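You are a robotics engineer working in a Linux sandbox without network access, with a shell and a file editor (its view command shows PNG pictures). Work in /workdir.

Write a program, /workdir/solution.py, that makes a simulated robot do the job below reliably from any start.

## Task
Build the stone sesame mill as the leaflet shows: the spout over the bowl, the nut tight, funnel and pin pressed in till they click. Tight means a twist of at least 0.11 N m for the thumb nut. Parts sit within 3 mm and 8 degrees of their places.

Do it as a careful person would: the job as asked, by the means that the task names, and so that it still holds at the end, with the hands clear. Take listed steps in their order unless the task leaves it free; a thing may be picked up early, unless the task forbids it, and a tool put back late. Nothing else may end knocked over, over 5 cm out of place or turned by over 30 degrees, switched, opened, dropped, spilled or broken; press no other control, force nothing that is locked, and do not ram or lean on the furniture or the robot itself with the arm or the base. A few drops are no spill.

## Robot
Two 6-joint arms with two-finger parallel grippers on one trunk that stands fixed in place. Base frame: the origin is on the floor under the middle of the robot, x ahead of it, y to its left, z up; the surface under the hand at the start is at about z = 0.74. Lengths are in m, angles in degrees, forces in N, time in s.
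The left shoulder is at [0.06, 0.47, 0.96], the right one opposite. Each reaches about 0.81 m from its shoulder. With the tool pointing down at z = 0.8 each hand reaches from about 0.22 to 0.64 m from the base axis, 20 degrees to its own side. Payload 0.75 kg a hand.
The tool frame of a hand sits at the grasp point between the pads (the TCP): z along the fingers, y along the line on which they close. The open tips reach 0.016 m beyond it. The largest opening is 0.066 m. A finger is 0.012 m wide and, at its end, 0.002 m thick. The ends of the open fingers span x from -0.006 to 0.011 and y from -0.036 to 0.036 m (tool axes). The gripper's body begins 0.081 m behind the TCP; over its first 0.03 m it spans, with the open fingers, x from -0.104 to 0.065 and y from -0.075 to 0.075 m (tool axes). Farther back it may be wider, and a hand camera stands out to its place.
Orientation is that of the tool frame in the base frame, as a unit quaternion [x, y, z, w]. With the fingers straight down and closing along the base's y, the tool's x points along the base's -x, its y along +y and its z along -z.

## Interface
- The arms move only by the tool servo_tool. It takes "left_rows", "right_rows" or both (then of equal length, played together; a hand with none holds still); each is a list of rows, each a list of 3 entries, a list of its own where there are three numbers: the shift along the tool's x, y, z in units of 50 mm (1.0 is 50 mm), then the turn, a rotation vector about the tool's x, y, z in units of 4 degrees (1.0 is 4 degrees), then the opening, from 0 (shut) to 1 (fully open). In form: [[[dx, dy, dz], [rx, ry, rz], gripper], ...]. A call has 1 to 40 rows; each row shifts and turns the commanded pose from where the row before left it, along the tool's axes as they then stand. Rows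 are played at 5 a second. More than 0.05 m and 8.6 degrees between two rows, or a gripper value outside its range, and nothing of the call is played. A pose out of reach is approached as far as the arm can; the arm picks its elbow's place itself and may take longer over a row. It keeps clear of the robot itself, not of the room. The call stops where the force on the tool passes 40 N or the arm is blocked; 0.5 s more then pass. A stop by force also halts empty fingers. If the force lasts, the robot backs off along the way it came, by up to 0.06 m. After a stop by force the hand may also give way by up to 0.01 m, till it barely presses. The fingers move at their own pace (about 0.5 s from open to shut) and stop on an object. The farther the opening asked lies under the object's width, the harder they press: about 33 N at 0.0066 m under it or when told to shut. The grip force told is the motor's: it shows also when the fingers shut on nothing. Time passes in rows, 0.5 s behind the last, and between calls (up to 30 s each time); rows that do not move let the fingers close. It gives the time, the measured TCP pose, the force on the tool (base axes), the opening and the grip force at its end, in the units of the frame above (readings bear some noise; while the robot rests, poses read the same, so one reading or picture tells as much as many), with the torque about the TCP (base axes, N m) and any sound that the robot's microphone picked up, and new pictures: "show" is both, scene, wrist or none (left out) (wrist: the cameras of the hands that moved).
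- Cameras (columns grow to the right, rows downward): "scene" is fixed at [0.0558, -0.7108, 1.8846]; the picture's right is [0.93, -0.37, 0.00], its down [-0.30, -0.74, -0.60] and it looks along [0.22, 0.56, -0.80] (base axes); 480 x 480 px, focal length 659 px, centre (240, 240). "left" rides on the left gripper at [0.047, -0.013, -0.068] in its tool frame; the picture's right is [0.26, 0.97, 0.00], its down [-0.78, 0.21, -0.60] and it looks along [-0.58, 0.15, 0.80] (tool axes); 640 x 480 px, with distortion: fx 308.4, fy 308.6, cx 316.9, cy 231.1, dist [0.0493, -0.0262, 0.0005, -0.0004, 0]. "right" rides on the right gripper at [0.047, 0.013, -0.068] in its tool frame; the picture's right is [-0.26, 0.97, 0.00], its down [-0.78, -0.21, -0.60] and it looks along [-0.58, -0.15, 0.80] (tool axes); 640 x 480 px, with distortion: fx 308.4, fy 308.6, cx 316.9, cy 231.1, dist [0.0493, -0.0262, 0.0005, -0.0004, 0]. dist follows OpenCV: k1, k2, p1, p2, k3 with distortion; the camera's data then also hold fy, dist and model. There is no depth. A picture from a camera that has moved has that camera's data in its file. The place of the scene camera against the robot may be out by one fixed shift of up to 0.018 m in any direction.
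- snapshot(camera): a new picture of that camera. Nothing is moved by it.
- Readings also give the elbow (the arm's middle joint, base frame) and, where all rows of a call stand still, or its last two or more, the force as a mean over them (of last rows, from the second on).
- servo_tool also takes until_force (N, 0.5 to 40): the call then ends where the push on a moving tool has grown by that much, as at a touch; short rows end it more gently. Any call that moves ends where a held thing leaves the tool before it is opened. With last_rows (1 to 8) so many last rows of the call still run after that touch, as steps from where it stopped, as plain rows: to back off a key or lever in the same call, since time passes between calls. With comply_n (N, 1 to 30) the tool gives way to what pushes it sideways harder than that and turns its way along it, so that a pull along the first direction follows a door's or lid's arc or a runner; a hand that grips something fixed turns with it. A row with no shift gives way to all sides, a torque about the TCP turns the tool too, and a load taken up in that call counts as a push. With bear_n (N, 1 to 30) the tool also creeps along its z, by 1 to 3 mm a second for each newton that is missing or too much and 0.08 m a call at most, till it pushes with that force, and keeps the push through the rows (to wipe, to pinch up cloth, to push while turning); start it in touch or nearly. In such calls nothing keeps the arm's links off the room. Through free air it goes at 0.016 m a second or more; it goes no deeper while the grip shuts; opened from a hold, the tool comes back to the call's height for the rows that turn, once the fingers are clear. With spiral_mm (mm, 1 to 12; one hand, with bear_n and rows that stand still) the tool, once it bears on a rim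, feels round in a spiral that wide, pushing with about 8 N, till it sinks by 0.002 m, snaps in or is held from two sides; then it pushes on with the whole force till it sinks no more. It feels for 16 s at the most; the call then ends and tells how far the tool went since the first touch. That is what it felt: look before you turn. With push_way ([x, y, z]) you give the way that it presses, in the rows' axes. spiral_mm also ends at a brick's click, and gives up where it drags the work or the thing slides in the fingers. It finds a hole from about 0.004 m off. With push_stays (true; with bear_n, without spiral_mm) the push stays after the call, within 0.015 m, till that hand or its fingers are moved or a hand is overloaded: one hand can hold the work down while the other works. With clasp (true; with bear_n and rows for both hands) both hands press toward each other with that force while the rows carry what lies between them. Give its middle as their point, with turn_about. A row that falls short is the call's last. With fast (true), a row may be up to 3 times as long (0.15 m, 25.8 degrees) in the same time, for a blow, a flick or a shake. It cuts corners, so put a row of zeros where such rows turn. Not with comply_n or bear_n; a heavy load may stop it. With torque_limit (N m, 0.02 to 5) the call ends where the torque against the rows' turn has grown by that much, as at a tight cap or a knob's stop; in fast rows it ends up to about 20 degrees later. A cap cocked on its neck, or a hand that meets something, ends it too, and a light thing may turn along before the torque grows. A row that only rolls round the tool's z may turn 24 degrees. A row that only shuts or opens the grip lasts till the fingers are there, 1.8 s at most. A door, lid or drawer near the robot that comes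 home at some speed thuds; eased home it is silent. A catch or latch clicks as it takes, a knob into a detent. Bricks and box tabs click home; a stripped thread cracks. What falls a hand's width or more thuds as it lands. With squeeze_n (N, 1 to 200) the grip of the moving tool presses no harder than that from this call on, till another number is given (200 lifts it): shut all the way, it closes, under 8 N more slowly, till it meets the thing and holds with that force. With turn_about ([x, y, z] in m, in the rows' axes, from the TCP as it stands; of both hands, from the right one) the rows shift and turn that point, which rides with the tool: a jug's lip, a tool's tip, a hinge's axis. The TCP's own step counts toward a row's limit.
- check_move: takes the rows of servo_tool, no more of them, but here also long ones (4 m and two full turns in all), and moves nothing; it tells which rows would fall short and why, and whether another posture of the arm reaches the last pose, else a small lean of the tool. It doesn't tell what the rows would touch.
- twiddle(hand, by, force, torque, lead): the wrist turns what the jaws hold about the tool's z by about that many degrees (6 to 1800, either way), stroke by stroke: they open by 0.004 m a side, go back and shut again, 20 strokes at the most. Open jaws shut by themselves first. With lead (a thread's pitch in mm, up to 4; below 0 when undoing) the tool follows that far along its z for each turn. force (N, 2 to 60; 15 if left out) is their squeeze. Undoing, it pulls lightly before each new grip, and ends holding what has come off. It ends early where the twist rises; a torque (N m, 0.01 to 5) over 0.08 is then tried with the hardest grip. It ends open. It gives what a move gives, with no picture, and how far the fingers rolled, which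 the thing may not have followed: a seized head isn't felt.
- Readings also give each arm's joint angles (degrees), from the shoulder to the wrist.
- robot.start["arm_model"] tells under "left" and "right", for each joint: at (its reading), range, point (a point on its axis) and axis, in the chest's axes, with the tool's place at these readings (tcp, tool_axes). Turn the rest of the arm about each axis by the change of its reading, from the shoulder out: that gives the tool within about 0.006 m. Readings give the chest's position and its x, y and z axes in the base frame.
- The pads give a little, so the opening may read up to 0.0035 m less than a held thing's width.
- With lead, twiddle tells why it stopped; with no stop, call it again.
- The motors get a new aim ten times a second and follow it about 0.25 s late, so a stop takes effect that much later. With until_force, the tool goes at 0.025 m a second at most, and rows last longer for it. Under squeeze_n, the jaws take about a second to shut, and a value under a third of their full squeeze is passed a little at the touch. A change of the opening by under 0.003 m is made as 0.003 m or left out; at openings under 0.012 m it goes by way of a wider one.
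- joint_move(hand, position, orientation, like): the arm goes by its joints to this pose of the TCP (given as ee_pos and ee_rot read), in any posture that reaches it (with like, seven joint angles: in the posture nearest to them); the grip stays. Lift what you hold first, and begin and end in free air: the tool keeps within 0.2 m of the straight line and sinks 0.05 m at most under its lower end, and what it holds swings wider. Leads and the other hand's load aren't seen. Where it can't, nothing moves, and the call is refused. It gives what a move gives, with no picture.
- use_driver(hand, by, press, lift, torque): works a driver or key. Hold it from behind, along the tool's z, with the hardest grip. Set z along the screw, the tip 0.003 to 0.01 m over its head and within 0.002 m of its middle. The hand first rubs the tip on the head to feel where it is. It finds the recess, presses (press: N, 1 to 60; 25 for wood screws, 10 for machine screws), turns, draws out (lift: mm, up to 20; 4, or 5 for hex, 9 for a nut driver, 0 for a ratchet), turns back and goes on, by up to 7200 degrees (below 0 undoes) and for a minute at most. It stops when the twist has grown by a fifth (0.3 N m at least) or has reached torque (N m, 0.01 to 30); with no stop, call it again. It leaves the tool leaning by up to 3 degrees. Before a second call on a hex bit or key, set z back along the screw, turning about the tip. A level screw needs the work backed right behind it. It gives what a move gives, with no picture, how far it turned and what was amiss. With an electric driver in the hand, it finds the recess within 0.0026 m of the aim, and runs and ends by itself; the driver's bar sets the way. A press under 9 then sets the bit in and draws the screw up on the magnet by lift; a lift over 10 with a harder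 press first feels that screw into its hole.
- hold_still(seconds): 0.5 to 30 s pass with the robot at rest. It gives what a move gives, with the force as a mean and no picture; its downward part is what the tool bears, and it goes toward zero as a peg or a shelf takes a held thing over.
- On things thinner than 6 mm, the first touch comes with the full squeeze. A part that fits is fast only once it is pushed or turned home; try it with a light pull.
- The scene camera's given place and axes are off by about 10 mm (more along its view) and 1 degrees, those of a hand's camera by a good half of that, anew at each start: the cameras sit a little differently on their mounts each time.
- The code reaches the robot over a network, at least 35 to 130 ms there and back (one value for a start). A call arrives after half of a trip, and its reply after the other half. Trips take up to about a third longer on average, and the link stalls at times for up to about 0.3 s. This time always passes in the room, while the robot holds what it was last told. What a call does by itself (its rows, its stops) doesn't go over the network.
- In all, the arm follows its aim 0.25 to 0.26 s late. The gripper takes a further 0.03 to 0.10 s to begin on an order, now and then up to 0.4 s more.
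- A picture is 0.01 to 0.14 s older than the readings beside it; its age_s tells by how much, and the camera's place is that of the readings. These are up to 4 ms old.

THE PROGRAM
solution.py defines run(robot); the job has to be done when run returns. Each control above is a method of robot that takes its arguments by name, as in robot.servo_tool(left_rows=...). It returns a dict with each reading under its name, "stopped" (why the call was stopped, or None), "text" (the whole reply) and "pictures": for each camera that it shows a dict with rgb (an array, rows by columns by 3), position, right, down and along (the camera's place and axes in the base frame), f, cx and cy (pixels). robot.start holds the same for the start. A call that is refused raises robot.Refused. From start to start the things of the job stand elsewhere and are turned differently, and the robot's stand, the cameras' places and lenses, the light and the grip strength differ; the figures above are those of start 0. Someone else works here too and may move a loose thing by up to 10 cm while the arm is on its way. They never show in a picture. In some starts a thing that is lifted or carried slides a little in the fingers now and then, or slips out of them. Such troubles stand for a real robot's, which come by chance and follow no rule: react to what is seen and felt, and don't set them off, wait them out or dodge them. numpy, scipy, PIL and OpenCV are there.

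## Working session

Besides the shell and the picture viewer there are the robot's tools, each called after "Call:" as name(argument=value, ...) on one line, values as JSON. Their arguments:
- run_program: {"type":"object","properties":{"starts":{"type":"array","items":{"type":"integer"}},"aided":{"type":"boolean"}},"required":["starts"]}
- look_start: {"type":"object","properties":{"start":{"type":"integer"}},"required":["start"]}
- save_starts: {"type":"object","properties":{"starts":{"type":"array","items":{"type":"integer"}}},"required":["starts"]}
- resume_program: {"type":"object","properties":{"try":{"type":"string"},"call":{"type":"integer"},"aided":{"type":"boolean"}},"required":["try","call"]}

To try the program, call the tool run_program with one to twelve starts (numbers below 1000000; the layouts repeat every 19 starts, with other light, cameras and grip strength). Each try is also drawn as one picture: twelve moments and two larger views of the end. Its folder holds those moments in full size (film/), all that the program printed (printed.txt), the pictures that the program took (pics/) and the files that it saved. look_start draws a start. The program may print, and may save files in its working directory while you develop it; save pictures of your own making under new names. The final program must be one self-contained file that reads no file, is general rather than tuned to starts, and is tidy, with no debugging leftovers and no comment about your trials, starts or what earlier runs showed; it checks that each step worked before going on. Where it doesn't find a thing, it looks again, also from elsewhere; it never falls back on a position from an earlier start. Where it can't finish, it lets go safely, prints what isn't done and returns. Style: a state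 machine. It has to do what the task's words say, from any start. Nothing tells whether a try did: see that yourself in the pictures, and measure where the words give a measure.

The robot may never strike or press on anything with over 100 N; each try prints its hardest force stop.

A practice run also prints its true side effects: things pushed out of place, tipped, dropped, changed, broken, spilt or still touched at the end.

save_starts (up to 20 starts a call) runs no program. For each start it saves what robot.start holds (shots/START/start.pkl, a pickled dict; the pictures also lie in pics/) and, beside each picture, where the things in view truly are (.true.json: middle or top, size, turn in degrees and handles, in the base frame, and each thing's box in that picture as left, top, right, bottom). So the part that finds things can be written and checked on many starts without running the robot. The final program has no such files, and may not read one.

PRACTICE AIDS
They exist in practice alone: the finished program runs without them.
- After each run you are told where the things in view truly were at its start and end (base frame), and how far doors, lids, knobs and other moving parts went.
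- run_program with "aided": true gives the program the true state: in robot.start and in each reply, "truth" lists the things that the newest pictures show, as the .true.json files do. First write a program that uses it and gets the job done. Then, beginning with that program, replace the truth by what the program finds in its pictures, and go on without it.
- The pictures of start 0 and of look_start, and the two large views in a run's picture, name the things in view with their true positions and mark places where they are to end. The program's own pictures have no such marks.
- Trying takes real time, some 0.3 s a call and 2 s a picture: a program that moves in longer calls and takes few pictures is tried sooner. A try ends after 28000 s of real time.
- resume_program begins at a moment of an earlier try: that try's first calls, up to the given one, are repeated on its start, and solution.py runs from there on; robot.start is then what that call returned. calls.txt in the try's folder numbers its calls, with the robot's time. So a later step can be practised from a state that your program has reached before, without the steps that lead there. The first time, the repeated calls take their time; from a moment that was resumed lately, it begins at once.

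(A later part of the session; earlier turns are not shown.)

```bash
cd /workdir; ls; wc -l src/*.py w/*.py; cat w/mk.sh; ls runs | tail -20
```

```text
pics
runs
shots
solution.py
src
start0
w
    29 src/00_head.py
   131 src/10_geom.py
   135 src/20_arm.py
    82 src/30_view.py
   114 src/35_calib.py
   108 src/40_shape.py
    72 src/42_parts.py
   129 src/45_fit.py
   194 src/50_find.py
   120 src/55_scene.py
   218 src/60_plan.py
   116 src/70_work.py
   358 src/80_build.py
    66 w/L.py
    27 w/an.py
    36 w/an2.py
    36 w/an3.py
    67 w/ba.py
    18 w/cal007.py
    36 w/design.py
    19 w/det.py
    82 w/dev.py
    11 w/e1.py
    29 w/e2.py
    18 w/e3.py
    61 w/e4.py
     8 w/e5.py
     4 w/e6.py
    13 w/e7.py
    28 w/gt.py
     9 w/kv.py
   102 w/lib0.py
    10 w/mont.py
    19 w/pl.py
    20 w/t.py
    12 w/t2.py
  2537 total
#!/bin/bash
cat "$@" > /workdir/solution.py
012_start6
012_start7
012_start8
012_start9
013_start3
013_start8
014_start8
014_start9
015_start9
016_start9
017_start9
018_start3
018_start8
018_start9
019_start3
019_start8
020_start1
020_start3
020_start8
020_start9
```

```bash
cd /workdir; cat src/00_head.py src/10_geom.py src/20_arm.py
```

```text
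"""Builds the stone sesame mill.

Lengths are in metres and angles in degrees. Poses are in the robot's base frame
unless a name says otherwise.
"""
import copy
import itertools
from dataclasses import dataclass, field, replace
from enum import Enum, auto
from functools import cached_property

import cv2
import numpy as np
from scipy import ndimage
from scipy.linalg import block_diag
from scipy.spatial.transform import Rotation

MM = 0.001
UP = np.array([0.0, 0.0, 1.0])


class Trouble(Exception):
    """A step did not go as planned; the state machine decides what follows."""


class Stopped(Trouble):
    """The robot ended a move early."""


# ---------------------------------------------------------------- geometry

def unit(v):
    v = np.asarray(v, float)
    return v / np.maximum(np.linalg.norm(v, axis=-1, keepdims=True), 1e-12)


def turn(rotation_vector):
    return cv2.Rodrigues(np.radians(np.asarray(rotation_vector, float)))[0]


def turn_of(matrix):
    return Rotation.from_matrix(matrix).as_rotvec(degrees=True)


def about(axis, angle):
    i, j, matrix = (axis + 1) % 3, (axis + 2) % 3, np.zeros(np.shape(angle) + (3, 3))
    matrix[..., axis, axis] = 1
    matrix[..., i, i] = matrix[..., j, j] = np.cos(np.radians(angle))
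    matrix[..., j, i] = np.sin(np.radians(angle))
    matrix[..., i, j] = -matrix[..., j, i]
    return matrix


def about_y(angle):
    return about(1, angle)


def about_z(angle):
    return about(2, angle)


def bearing(v):
    return np.degrees(np.arctan2(v[..., 1], v[..., 0]))


def wrapped(angle, period=360.0):
    return (angle + period / 2) % period - period / 2


def angle_between(a, b):
    return np.degrees(np.arccos(np.clip(unit(a) @ unit(b), -1, 1)))


def swing(a, b):
    """The shortest rotation that takes direction a to direction b."""
    axis = np.cross(a, b)
    if np.linalg.norm(axis) < 1e-9:
        axis = np.cross(a, [0.6, 0.8, 0.0])
    return turn(unit(axis) * angle_between(a, b))


@dataclass(frozen=True)
class Pose:
    """One pose, or a stack of them."""
    p: np.ndarray
    R: np.ndarray

    def __matmul__(self, other):
        return Pose(self.p + (self.R @ other.p[..., None])[..., 0], self.R @ other.R)

    def __getitem__(self, index):
        return Pose(self.p[index], self.R[index])

    @property
    def axis(self):
        return self.R[..., 2]

    def inverse(self):
        return Pose(-self.R.T @ self.p, self.R.T)

    def place(self, points):
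        return np.asarray(points, float) @ self.R.swapaxes(-1, -2) + (self.p[:, None] if self.p.ndim > 1 else self.p)

    def local(self, points):
        return (np.asarray(points, float) - self.p) @ self.R

    def moved(self, shift):
        return Pose(self.p + shift, self.R)

    def turned(self, rotation, pivot):
        return Pose(pivot + rotation @ (self.p - pivot), rotation @ self.R)

    def toward(self, other, share):
        return Pose(self.p + share * (other.p - self.p), turn(share * turn_of(other.R @ self.R.T)) @ self.R)


def upright(position, yaw=0.0):
    return Pose(np.array(position, float), about_z(yaw))


def leaning(heading, lean):
    """Tool axes whose fingers lean from straight down toward a heading, the camera behind them."""
    return about_z(heading) @ about_y(180.0 - lean)


# ---------------------------------------------------------------- arm kinematics
# Joint vectors: waist, upper arm from upright, elbow bend, forearm roll, wrist pitch, wrist roll.

SHOULDER = {"left": np.array([0.06, 0.47, 0.96]), "right": np.array([0.06, -0.47, 0.96])}
UPPER_ARM, FOREARM, HAND = 0.3059, 0.3000, 0.1997
JOINT_LOW = np.array([-120.0, -70.0, 17.0, -160.0, 14.0, -168.0])
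JOINT_HIGH = np.array([120.0, 78.0, 158.0, 160.0, 120.0, 168.0])


def forward(side, q):
    waist, lift, bend, roll, pitch, spin = q.T
    upper, lower = about_z(waist) @ about_y(lift), about_z(waist) @ about_y(lift + bend)
    tool = lower @ about_z(roll) @ about_y(pitch) @ about_z(spin)
    return Pose(SHOULDER[side] + UPPER_ARM * upper[..., 2] + FOREARM * lower[..., 2] + HAND * tool[..., 2], tool)


def inverse(side, pose):
    x, y, z = (pose.p - HAND * pose.axis - SHOULDER[side]).T
    bend = np.arccos(np.clip((x * x + y * y + z * z - UPPER_ARM ** 2 - FOREARM ** 2) / (2 * UPPER_ARM * FOREARM), -1, 1))
    lift = np.arctan2(np.hypot(x, y), z) - np.arctan2(FOREARM * np.sin(bend), UPPER_ARM + FOREARM * np.cos(bend))
    waist = np.arctan2(y, x)
    rest = about_y(-np.degrees(lift + bend)) @ about_z(-np.degrees(waist)) @ pose.R
    return np.degrees([waist, lift, bend, np.arctan2(rest[..., 1, 2], rest[..., 0, 2]),
                       np.arccos(np.clip(rest[..., 2, 2], -1, 1)), np.arctan2(rest[..., 2, 1], -rest[..., 2, 0])]).T


def jacobian(side, q):
    """Shift (m) and turn (radians) of the tool for one radian of each joint, a row for each joint."""
    pose, nudged = forward(side, q), forward(side, q + np.degrees(1e-5) * np.eye(6))
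    return np.c_[nudged.p - pose.p, np.radians(turn_of(nudged.R @ pose.R.T))] / 1e-5


def joint_margin(q):
    """Degrees to the nearest limit, singular wrist or stretched elbow."""
    return np.minimum(q - JOINT_LOW, JOINT_HIGH - q).min(-1)
# ---------------------------------------------------------------- one arm

FULL_OPENING = 0.066
CAMERA_PLACE = {"left": np.array([0.0475, -0.0126, -0.0678]), "right": np.array([0.0475, 0.0126, -0.0678])}
MIRROR = {"left": np.ones(6), "right": np.array([-1, 1, 1, -1, 1, -1])}
STIFFNESS = np.array([43.0, 265.0, 227.0, 10.5, 37.0, 10.4])  # N m per radian
FRICTION = np.array([0.13, 0.65, 0.28, 0.12, 0.12, 0.10])  # how far a joint trails its aim


def camera_axes(picture):
    axes = np.array([picture["right"], picture["down"], picture["along"]]).T
    return Rotation.from_matrix(axes).as_matrix()


class Arm:
    """Moves one arm in true coordinates, making up for its soft joints and their friction.

    `errors` holds six joint offsets, the camera's shift (mm) and turn on its mount, and the shoulder's
    shift (mm). `q` is the joint vector read and `goal` the one wanted; `aim` is the one commanded,
    which lies beyond it by the `sag` learnt so far and by the friction on each joint's `way`.
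    """

    def __init__(self, robot, side):
        self.robot, self.side = robot, side
        self.errors, self.sag, self.way = np.zeros(15), np.zeros(6), np.zeros(6)
        self.opening, self.load, self.clicks, self.adrift, self.cast = FULL_OPENING, 0.0, 0, True, None
        self.read(robot.start)
        self.aim = self.goal = self.q
        picture, tool = robot.start["pictures"][side], forward(side, self.q)
        self.mount = Pose(CAMERA_PLACE[side], tool.R.T @ camera_axes(picture))
        self.picture_shift = picture["position"] - tool.place(self.mount.p)

    def read(self, reply):
        """The joint readings tell the tool's turn best, the tool's reading its place."""
        self.reply = reply
        angles = np.array(reply[self.side + "_joint angles"])[[0, 1, 3, 4, 5, 6]] * MIRROR[self.side] * MIRROR["right"]
        self.q = inverse(self.side, Pose(np.array(reply[self.side + "_ee_pos"]), forward(self.side, angles).R))
        self.width = reply[self.side + "_gripper_width"]
        self.clicks += "click" in reply["text"]

    def tool_at(self, q, errors=None):
        errors = self.errors if errors is None else errors
        return forward(self.side, q + errors[:6]).moved(errors[12:] * MM)

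    def camera_mount(self, errors=None):
        errors = self.errors if errors is None else errors
        return Pose(self.mount.p + errors[6:9] * MM, turn(errors[9:12]) @ self.mount.R)

    def joints_for(self, pose):
        return inverse(self.side, pose.moved(-self.errors[12:] * MM)) - self.errors[:6]

    @property
    def pose(self):
        return self.tool_at(self.q)

    @property
    def lag(self):
        """How far the tool is from where it is wanted."""
        return self.pose.p - self.tool_at(self.goal).p

    def snapshot(self):
        return View(self, self.robot.snapshot(camera=self.side)["pictures"][self.side])

    def between(self, start, end):
        """Joint vectors on the straight way in joint space, close enough together to be rows."""
        for count in itertools.count(1):
            postures = np.linspace(start, end, count + 1)
            poses = forward(self.side, postures)
            turns = turn_of(poses.R[:-1].swapaxes(1, 2) @ poses.R[1:])
            if np.linalg.norm(np.diff(poses.p, axis=0), axis=1).max() < 0.048 and np.linalg.norm(turns, axis=1).max() < 8.3:
                return list(postures[1:])

    def play(self, aims, **options):
        """Sends joint aims as rows. A stop leaves the commanded pose about where the arm is."""
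        aims = [q for start, end in zip([self.aim] + aims, aims) for q in self.between(start, end)]
        for first in range(0, len(aims), 40):
            batch = aims[first:first + 40]
            poses = [forward(self.side, q) for q in [self.aim] + batch]
            steps = [a.inverse() @ b for a, b in zip(poses, poses[1:])]
            rows = [[(s.p / 0.05).tolist(), (turn_of(s.R) / 4).tolist(), self.opening / FULL_OPENING] for s in steps]
            self.read(self.robot.servo_tool(**{self.side + "_rows": rows}, **options))
            self.aim = batch[-1]
            if self.reply["stopped"] or "out of reach" in self.reply["text"]:
                self.aim, self.goal, self.adrift = self.q, self.q, True
                self.learn(1.0)
                raise Stopped(f"the {self.side} arm was stopped: {self.reply['stopped'] or 'out of reach'}")

    def give(self, q, push=0.0, twist=0.0):
        """How far the joints yield while the tool bears its load, pushes down (N) and twists about the vertical (N m)."""
        return np.degrees(jacobian(self.side, q) @ [0, 0, self.load - push, 0, 0, twist] / STIFFNESS)

    def follow(self, postures, rest=1, push=0.0, twist=0.0, **options):
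        """Leads the joints through the postures, then rests for some rows."""
        aims, last = [], self.goal
        for q in postures:
            moving = np.abs(q - last) > 0.035
            self.way, last = np.where(moving, np.sign(q - last), self.way), np.where(moving, q, last)
            aims.append(q + self.sag + self.way * FRICTION + self.give(q, push, twist))
        self.goal = postures[-1]
        self.play(aims + aims[-1:] * rest, **options)

    def learn(self, share=0.8):
        """Takes a share of what the joints miss their goal by as sag; only true in free air."""
        self.sag += share * (self.aim - self.q - self.way * FRICTION - self.give(self.goal) - self.sag)

    def glide(self, pose, step=0.008, **options):
        """Moves the tool on a straight line."""
        start = self.tool_at(self.goal)
        count = int(max(np.linalg.norm(pose.p - start.p) / step, np.linalg.norm(turn_of(pose.R @ start.R.T)) / 4)) + 1
        self.follow([self.joints_for(start.toward(pose, (k + 1) / count)) for k in range(count)], **options)

    def come_down(self, pose, tolerance):
        """Lowers the tool to a pose in free air. Joints at rest stick, so the aim is corrected on the way."""
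        for attempt in range(4):
            if attempt:
                self.glide(pose.moved(0.026 * UP), rest=0)
            for height in (0.014, 0.0):
                self.glide(pose.moved(height * UP), step=0.004)
                self.learn(0.55)
                st(self, 'down %.0f' % (height * 1e3))  # DEV
            if np.hypot(*self.lag[:2]) < tolerance * (1 + attempt / 4) and abs(self.lag[2]) < (1.5 + attempt / 2) * MM:
                return

    def grip(self, opening, squeeze=200.0):
        self.opening = float(np.clip(opening, 0.0, FULL_OPENING))
        self.play([self.aim] * 4, squeeze_n=squeeze)

    def anchor(self):
        """Makes the commanded pose known again after a stop has changed it."""
        pose = forward(self.side, self.aim)
        self.read(self.robot.joint_move(hand=self.side, position=pose.p.tolist(),
                                        orientation=Rotation.from_matrix(pose.R).as_quat().tolist()))
        self.sag, self.adrift = np.zeros(6), False
```

```bash
cd /workdir; cat src/80_build.py
```

```text
# ---------------------------------------------------------------- the job

@dataclass(frozen=True)
class Seat:
    """Where a part belongs: on which thing and how far along that one's x and z. From `entry` above that place
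    it slides on, and its opening catches within `play` (all in mm)."""
    on: Kind
    x: float
    z: float
    entry: float
    play: float


# In the leaflet's order. The base's x, and the runner's once it is on, point toward the bowl.
SEATS = {bowl: Seat(base, 110, 22, 4, 2.5), pan: Seat(base, 0, 66, 106, 3.5), bed: Seat(base, 0, 80, 92, 3.5),
         runner: Seat(base, 0, 104, 68, 3.2), collar: Seat(runner, 0, 42, 26, 3.0), nut: Seat(runner, 0, 54, 14, 1.8),
         funnel: Seat(runner, -36, 16.3, 12, 1.8), pin: Seat(runner, 36, 16.1, 12, 1.8), grip: Seat(pin, 0, 16, 40, 2.2)}
THREAD_PITCH = 1.25 * MM
# Where to try in turn, in units of a seat's play: along the hand camera's line of sight and across it.
PROBES = [(0, 0), (0, 0), (1, 0), (-1, 0), (0, 1), (0, -1), (2, 0), (-2, 0), (1, 1), (-1, -1), (1, -1), (-1, 1)]


class State(Enum):
    SURVEY = auto()
    FIND_MILL = auto()
    CHOOSE = auto()
    LOCATE = auto()
    PLAN = auto()
    AIM = auto()
    PICK = auto()
    CARRY = auto()
    ENTER = auto()
    LOWER = auto()
    PRESS = auto()
    RELEASE = auto()
    TIGHTEN = auto()
    VERIFY = auto()
    RECOVER = auto()
    FINISH = auto()


class Builder(Worker):
    """The state machine. Each state is the method of its name and returns the next state."""

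    def __init__(self, robot):
        super().__init__(robot)
        self.robot, self.built, self.troubles, self.mill_moved = robot, [], 0, False
        self.kind = self.move = None

    def run(self, state=State.SURVEY):
        while state is not None:
            plog(state.name, self.kind.name if self.kind else '', 'n', self.robot.n, 't %.0f' % (time.time() - T0))  # DEV
            checkpoint(self, state)  # DEV
            try:
                state = getattr(self, state.name.lower())()
            except (Trouble, self.robot.Refused) as trouble:
                plog('TROUBLE', trouble)  # DEV
                self.troubles += 1
                state = None if state is State.FINISH else State.RECOVER

    # ---- helpers

    def seat(self, kind):
        seat = SEATS[kind]
        return self.scene.poses[seat.on] @ upright([seat.x * MM, 0, seat.z * MM])

    def shift_mill(self, kind, pose):
        """Puts one piece of the mill at a pose in the scene, and with it the rest. The runner turns by itself."""
        poses, pieces = self.scene.poses, [base] + self.built
        change = pose @ poses[kind].inverse()
        for piece in pieces:
            rides = kind is base or (kind is runner and pieces.index(piece) >= pieces.index(runner))
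            poses[piece] = change @ poses[piece] if rides else poses[piece].moved(pose.p - poses[kind].p if piece is not kind else 0)
        poses[kind] = pose

    def find_base(self, views):
        """Finds the base in pictures of the whole table; returns close ones of it."""
        self.scene.poses.setdefault(base, upright([0, 0, 0]))
        fit = Finder(views, {}).find(base, self.scene.table)
        if fit is None:
            raise Trouble("the base isn't found")
        self.shift_mill(base, fit.pose)
        spindle = fit.pose.place([0, 0, 0.11])
        return [view for arm in self.arms[::-1] for view in self.look(arm, spindle, 0.19, [(-35, 15), (0, 32), (35, 15)])]

    def watch_mill(self):
        """Whether the idle hand's camera still shows the base in its place."""
        fit = self.refit(base, [self.partner(self.move.arm).snapshot()], freedom(3, 1, 0.2, 2))
        self.mill_moved = not convincing(base, fit) or np.linalg.norm(fit.pose.p - self.scene.poses[base].p) > 6 * MM
        return not self.mill_moved

    def holding(self):
        return self.move is not None and self.move.held is not None and self.move.arm.width > 4 * MM

    def check_hold(self):
        """Measures how the part lies in the fingers, where it may have slid."""
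        arm, taken = self.move.arm, self.move.taken
        if not self.holding():
            raise Trouble(f"the {self.kind.name} has left the fingers")
        view = arm.snapshot()

        def fit_from(guess, slide, tip, searches):
            spread = np.diag(np.r_[np.array([slide, 0.8, slide]) * MM, np.radians([0.8, tip, 0.8])])
            return fit_shape(self.kind.shape, guess, [(view, arm.camera_mount())], np.c_[spread, np.r_[0, 0, 0, 0.04 * guess.axis]], (), searches)

        fit, slid = fit_from(taken, 0.8, 1.5, 1), fit_from(taken, 4, 9, 2)
        plog('   in hand sup %.2f/%.2f' % (fit.support, slid.support), (taken.p * 1e3).round(1), 'moved', ((fit.pose.p - taken.p) * 1e3).round(1), turn_of(fit.pose.R @ taken.R.T).round(1), 'wide', ((slid.pose.p - taken.p) * 1e3).round(1), turn_of(slid.pose.R @ taken.R.T).round(1), 'w %.1f' % (arm.width * 1e3))  # DEV
        if slid.support > fit.support + 0.08:
            self.move.taken, fit = slid.pose, slid
        KEEP.append((self.kind, view.tool @ fit.pose, [view]))  # DEV
        self.move.held = fit.pose

    def height(self):
        """How far the held part is above its goal."""
        return ((self.move.arm.pose @ self.move.held).p - self.move.goal.p)[2]

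    def above(self, height):
        """The tool pose that holds the part so far above its goal."""
        return self.move.goal.moved(height * UP) @ self.move.held.inverse()

    def wiggle(self, height):
        """Rocks the part about its axis and round a small circle while leading it down to a height."""
        phases = np.linspace(0, 2 * np.pi, 25)
        sways = [upright(about_z(np.degrees(3 * phase)) @ [1.5 * MM * np.sin(phase / 2), 0, height], 4 * np.sin(2 * phase))
                 for phase in phases]
        self.move.arm.follow([self.move.arm.joints_for(self.move.goal @ sway @ self.move.held.inverse()) for sway in sways])

    def put_aside(self):
        """Changes the move so that it ends where the part was taken, or on free ground."""
        origin = self.scene.poses[self.kind]
        places = itertools.chain([origin] * int(self.scene.hover(self.kind, origin) < 5 * MM), self.planner.stopovers(self.kind))
        move = next(filter(None, (self.planner.leaving(self.kind, self.move, place) for place in places)), None)
        self.move = replace(move or replace(self.move, goal=origin), to_seat=False)
        return State.CARRY

    # ---- states

    def survey(self):
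        """Calibrates the arms from pictures of the table and finds the things on it."""
        scene, views = self.scene, self.overview()
        calibrate(self.arms, views, 10)
        miss, _ = calibrate(self.arms, views, 0.7)
        if miss > 0.6:
            raise Trouble("the pictures don't agree with each other")
        for arm in self.arms:
            arm.cast = colour_cast([view for view in views if view.arm is arm])
        scene.map_table(Mosaic(views, TABLE_TOP, CELL))
        close = self.find_base(views)
        _, marks = calibrate(self.arms, views + close, 0.7)
        self.shift_mill(base, self.refit(base, close, freedom(2, 2, 0.3, 1), 2).pose)
        scene.map_clutter(marks)
        dumpviews('survey.pkl', self.arms, views + close, points=marks)  # DEV
        finder = Finder(views, {})
        for kind in FIXED[1:] + LOOSE:
            finder.boards = scene.boards
            fit = finder.find(kind, scene.room_for(kind))
            plog('   find', kind.name, finder.log, TRUTH.get(TN.get(kind), {}).get('centre'))  # DEV
            if fit is not None:
                scene.poses[kind] = squared(kind, fit.pose)
        return State.CHOOSE

    def find_mill(self):
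        close = self.find_base(self.overview())
        fit = self.refit(base, close, freedom(2, 1, 0.2, 1), 2)
        if not convincing(base, fit):
            raise Trouble("the base isn't found")
        self.shift_mill(base, fit.pose)
        self.mill_moved = False
        return State.CHOOSE

    def choose(self):
        self.kind, self.move = next((kind for kind in SEATS if kind not in self.built), None), None
        return State.FINISH if self.kind is None else State.FIND_MILL if self.mill_moved else State.LOCATE

    def locate(self):
        """Finds out just how the part lies, wherever it has got to."""
        kind, last = self.kind, self.scene.poses.get(self.kind)
        pose = last and self.inspect(kind, last, self.move and self.move.arm)
        if pose is None:
            self.scene.poses.pop(kind, None)
            pose = self.search(kind, last and middle_of(kind, last))
        if pose is None:
            raise Trouble(f"the {kind.name} isn't found")
        self.scene.poses[kind] = pose
        return State.PLAN

    def plan(self):
        """Chooses arm and grasp. An arm grasps best what it has seen itself."""
        again, self.move = self.move is not None, self.planner.move(self.kind, self.seat(self.kind))
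        if self.move is None:
            raise Trouble(f"no grasp takes the {self.kind.name} to its place")
        plog('   move %.1f' % self.move.worth, self.move.arm.side, self.move.to_seat, 'lean %.0f' % angle_between(self.move.grasp.axis, -UP), (self.move.grasp.p * 1e3).round(1))  # DEV
        if self.close_ups[0].arm is not self.move.arm and not again:
            return State.LOCATE
        return State.AIM if self.move.to_seat else State.PICK

    def aim(self):
        """Measures the seat with the camera of the hand that will bring the part."""
        kind, move, carrier = self.kind, self.move, SEATS[self.kind].on
        spin = self.seat(kind).inverse() @ move.goal
        fit = self.refit(carrier, self.look_at(move.arm, carrier, self.scene.poses[carrier], 18),
                         freedom(2, 1, 0.2, 4 if carrier is runner else 1), 2)
        if not convincing(carrier, fit):
            self.mill_moved = True
            raise Trouble(f"the {carrier.name} isn't where it was")
        self.shift_mill(carrier, fit.pose)
        move.goal = self.seat(kind) @ spin
        return State.PICK

    def pick(self):
        kind, move, hold = self.kind, self.move, HOLDS[self.kind]
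        arm, pose = move.arm, self.scene.poses[kind]
        rise, arm.opening = self.planner.rise(kind, pose), hold.opening
        self.travel(arm, arm.joints_for((pose @ move.grasp).moved((rise + 0.012) * UP)))
        if not self.watch_mill():
            return State.CHOOSE
        arm.glide((pose @ move.grasp).moved(0.032 * UP))
        arm.learn(0.55)
        view = arm.snapshot()
        fit = self.refit(kind, [view], freedom(1.5, 0.7, 0.5, 1))
        if not convincing(kind, fit) or np.linalg.norm(fit.pose.p - pose.p) > 4 * MM:
            return State.LOCATE
        views = [view] + [seen for seen in self.close_ups if seen.arm is arm and np.linalg.norm(fit.pose.p - pose.p) < 2 * MM]
        tool = self.refit(kind, views, freedom(1.5, 0.7, 0.5, 2)).pose @ move.grasp
        arm.come_down(tool, 1.8 * MM)
        view = arm.snapshot()
        taken = view.tool.inverse() @ self.refit(kind, [view] + views, freedom(1.5, 0.7, 0.5, 2)).pose
        arm.grip(0.0, hold.squeeze)
        st(arm, 'shut')  # DEV
        if abs(arm.width - hold.width) > 4 * MM:
            raise Trouble(f"the fingers missed the {kind.name}")
        move.held = move.taken = taken.moved([0, -taken.place(move.grasp.p * UP)[1], 0])
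        arm.load = hold.weight
        arm.glide(tool.moved(rise * UP), rest=2)
        self.check_hold()
        return State.CARRY

    def carry(self):
        """Brings the part over its goal."""
        kind, arm = self.kind, self.move.arm
        rise = self.planner.rise(kind, self.move.goal) + 0.008
        self.travel(arm, arm.joints_for(self.above(rise)), kind, self.move.held)
        st(arm, 'over')  # DEV
        self.check_hold()
        if not self.move.to_seat:
            return State.LOWER
        return State.ENTER if self.watch_mill() else self.put_aside()

    def enter(self):
        """Feels for the seat's opening, a little to one side after another, till the part slides on."""
        kind, move, arm = self.kind, self.move, self.move.arm
        entry, play, goal = SEATS[kind].entry * MM, SEATS[kind].play * MM, move.goal
        sight = about_z(bearing(goal.p - (arm.pose @ arm.camera_mount()).p))
        for along, across in PROBES:
            move.goal = goal.moved(sight @ [along * play, across * play, 0])
            arm.come_down(self.above(entry + 5 * MM), 0.7 * play)
            arm.glide(self.above(max(entry - 8 * MM, -3 * MM)), step=0.003, push=1.5)
            st(arm, 'probe %d %d h %.1f' % (along, across, self.height() * 1e3))  # DEV
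            if self.height() < max(entry - 3.8 * MM, 1.5 * MM):
                return State.RELEASE if kind is nut else State.PRESS if HOLDS[kind].pressed else State.LOWER
            if HOLDS[kind].pressed and along == 0: truth_rel(self, [kind])  # DEV
            arm.glide(self.above(entry + 0.03))
            self.check_hold()
        move.goal = goal
        raise Trouble(f"the {kind.name} doesn't go on")

    def lower(self):
        """Leads the part down till it rests, rocking it where it catches."""
        arm, stuck = self.move.arm, 0
        while self.height() > 1 * MM and stuck < 3:
            before = self.height()
            if stuck and self.move.to_seat:
                self.wiggle(max(before - 0.016, -0.008))
            else:
                arm.glide(self.above(max(before - 0.022, -0.005)), step=0.004)
            stuck = stuck + 1 if before - self.height() < 2 * MM else 0
            st(arm, 'h %.1f stuck %d' % (self.height() * 1e3, stuck))  # DEV
        return State.RELEASE

    def press(self):
        arm, clicks = self.move.arm, self.move.arm.clicks
        for push in (4, 7, 10, 14, 18, 22, 26, 30):
            arm.glide(self.above(self.height() - 1 * MM), push=push)
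            st(arm, 'push %d h %.1f' % (push, self.height() * 1e3))  # DEV
            if arm.clicks > clicks:
                break
        truth_rel(self, [self.kind])  # DEV
        return State.RELEASE

    def release(self):
        kind, move, arm = self.kind, self.move, self.move.arm
        arm.load = 0.0
        arm.glide(self.above(self.height()))
        st(arm, 'eased')  # DEV
        clear = self.above(self.planner.rise(kind, move.goal))
        self.scene.poses[kind] = (self.seat(kind) if move.to_seat else move.goal).moved(max(self.height(), 0) * UP)
        move.held = None
        arm.grip(HOLDS[kind].opening)
        st(arm, 'open')  # DEV
        arm.glide(clear, rest=0)
        return State.CHOOSE if not move.to_seat else State.TIGHTEN if kind is nut else State.VERIFY

    def tighten(self):
        """Runs the nut down stroke by stroke till the twist stops the hand."""
        seat, plan = self.seat(nut), self.planner.stroke(nut)
        if plan is None:
            raise Trouble("no hand can turn the nut")
        arm, run = plan
        self.move.arm, arm.opening = arm, HOLDS[nut].opening
        self.travel(arm, arm.joints_for((self.scene.poses[nut] @ run[0]).moved(0.04 * UP)))
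        self.scene.poses[nut] = self.refit(nut, [arm.snapshot()], freedom(1, 1.5, 0.1, 0.1)).pose
        arm.come_down(self.scene.poses[nut] @ run[0], 1.8 * MM)
        plog('   stroke', arm.side, len(run.p))  # DEV
        squeeze = 8
        for number in range(60):
            pose = self.scene.poses[nut]
            seen = self.refit(nut, [arm.snapshot()], freedom(0.3, 1.2, 0.1, 0.1)).pose
            pose = pose.moved(0.4 * (seen.p - pose.p) * UP)
            postures = list(arm.joints_for(pose @ run))
            plog('   stroke', number, 'h %.2f' % ((pose.p - seat.p)[2] * 1e3), TRUTH.get('thumb nut', {}).get('centre'), TRUTH.get('thumb nut', {}).get('yaw'))  # DEV
            arm.grip(0.0, squeeze)
            try:
                arm.follow(postures, push=1.5, torque_limit=0.15)
                st(arm, 'turned')  # DEV
            except Stopped:
                st(arm, 'stopped')  # DEV
                self.scene.poses[nut] = pose
                dev_overtighten(self, arm, run, pose)  # DEV
                arm.grip(HOLDS[nut].opening)
                arm.glide(arm.pose.moved(0.04 * UP))
                return State.VERIFY
            arm.grip(HOLDS[nut].opening)
            self.scene.poses[nut] = pose.moved(-THREAD_PITCH * (len(postures) - 1) / len(HEADINGS) * UP)
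            squeeze += 2 * ((pose.p - seat.p)[2] < -0.5 * MM)
            arm.follow(postures[::-1])
            arm.learn(0.4)
        raise Trouble("the nut doesn't come tight")

    def verify(self):
        kind, seat = self.kind, self.seat(self.kind)
        self.scene.poses[kind] = seat
        views = self.look_at(self.move.arm, kind, seat, 25)
        fit = self.refit(kind, views, freedom(1.5, 3, 1.5, 3), 2)
        truth_rel(self, [kind, runner] if kind in (nut, funnel, pin, grip) else [kind])  # DEV
        if not convincing(kind, fit) or np.linalg.norm(fit.pose.p - seat.p) > 4 * MM:
            raise Trouble(f"the {kind.name} isn't in its place")
        if kind is runner:
            self.scene.poses[kind] = seat @ upright([0, 0, 0], bearing(seat.R.T @ fit.pose.R[:, 0]))
        self.built.append(kind)
        return State.CHOOSE

    def recover(self):
        return None

    def finish(self):
        for arm in self.arms:
            self.park(arm)
        truth_rel(self, list(SEATS))  # DEV
```

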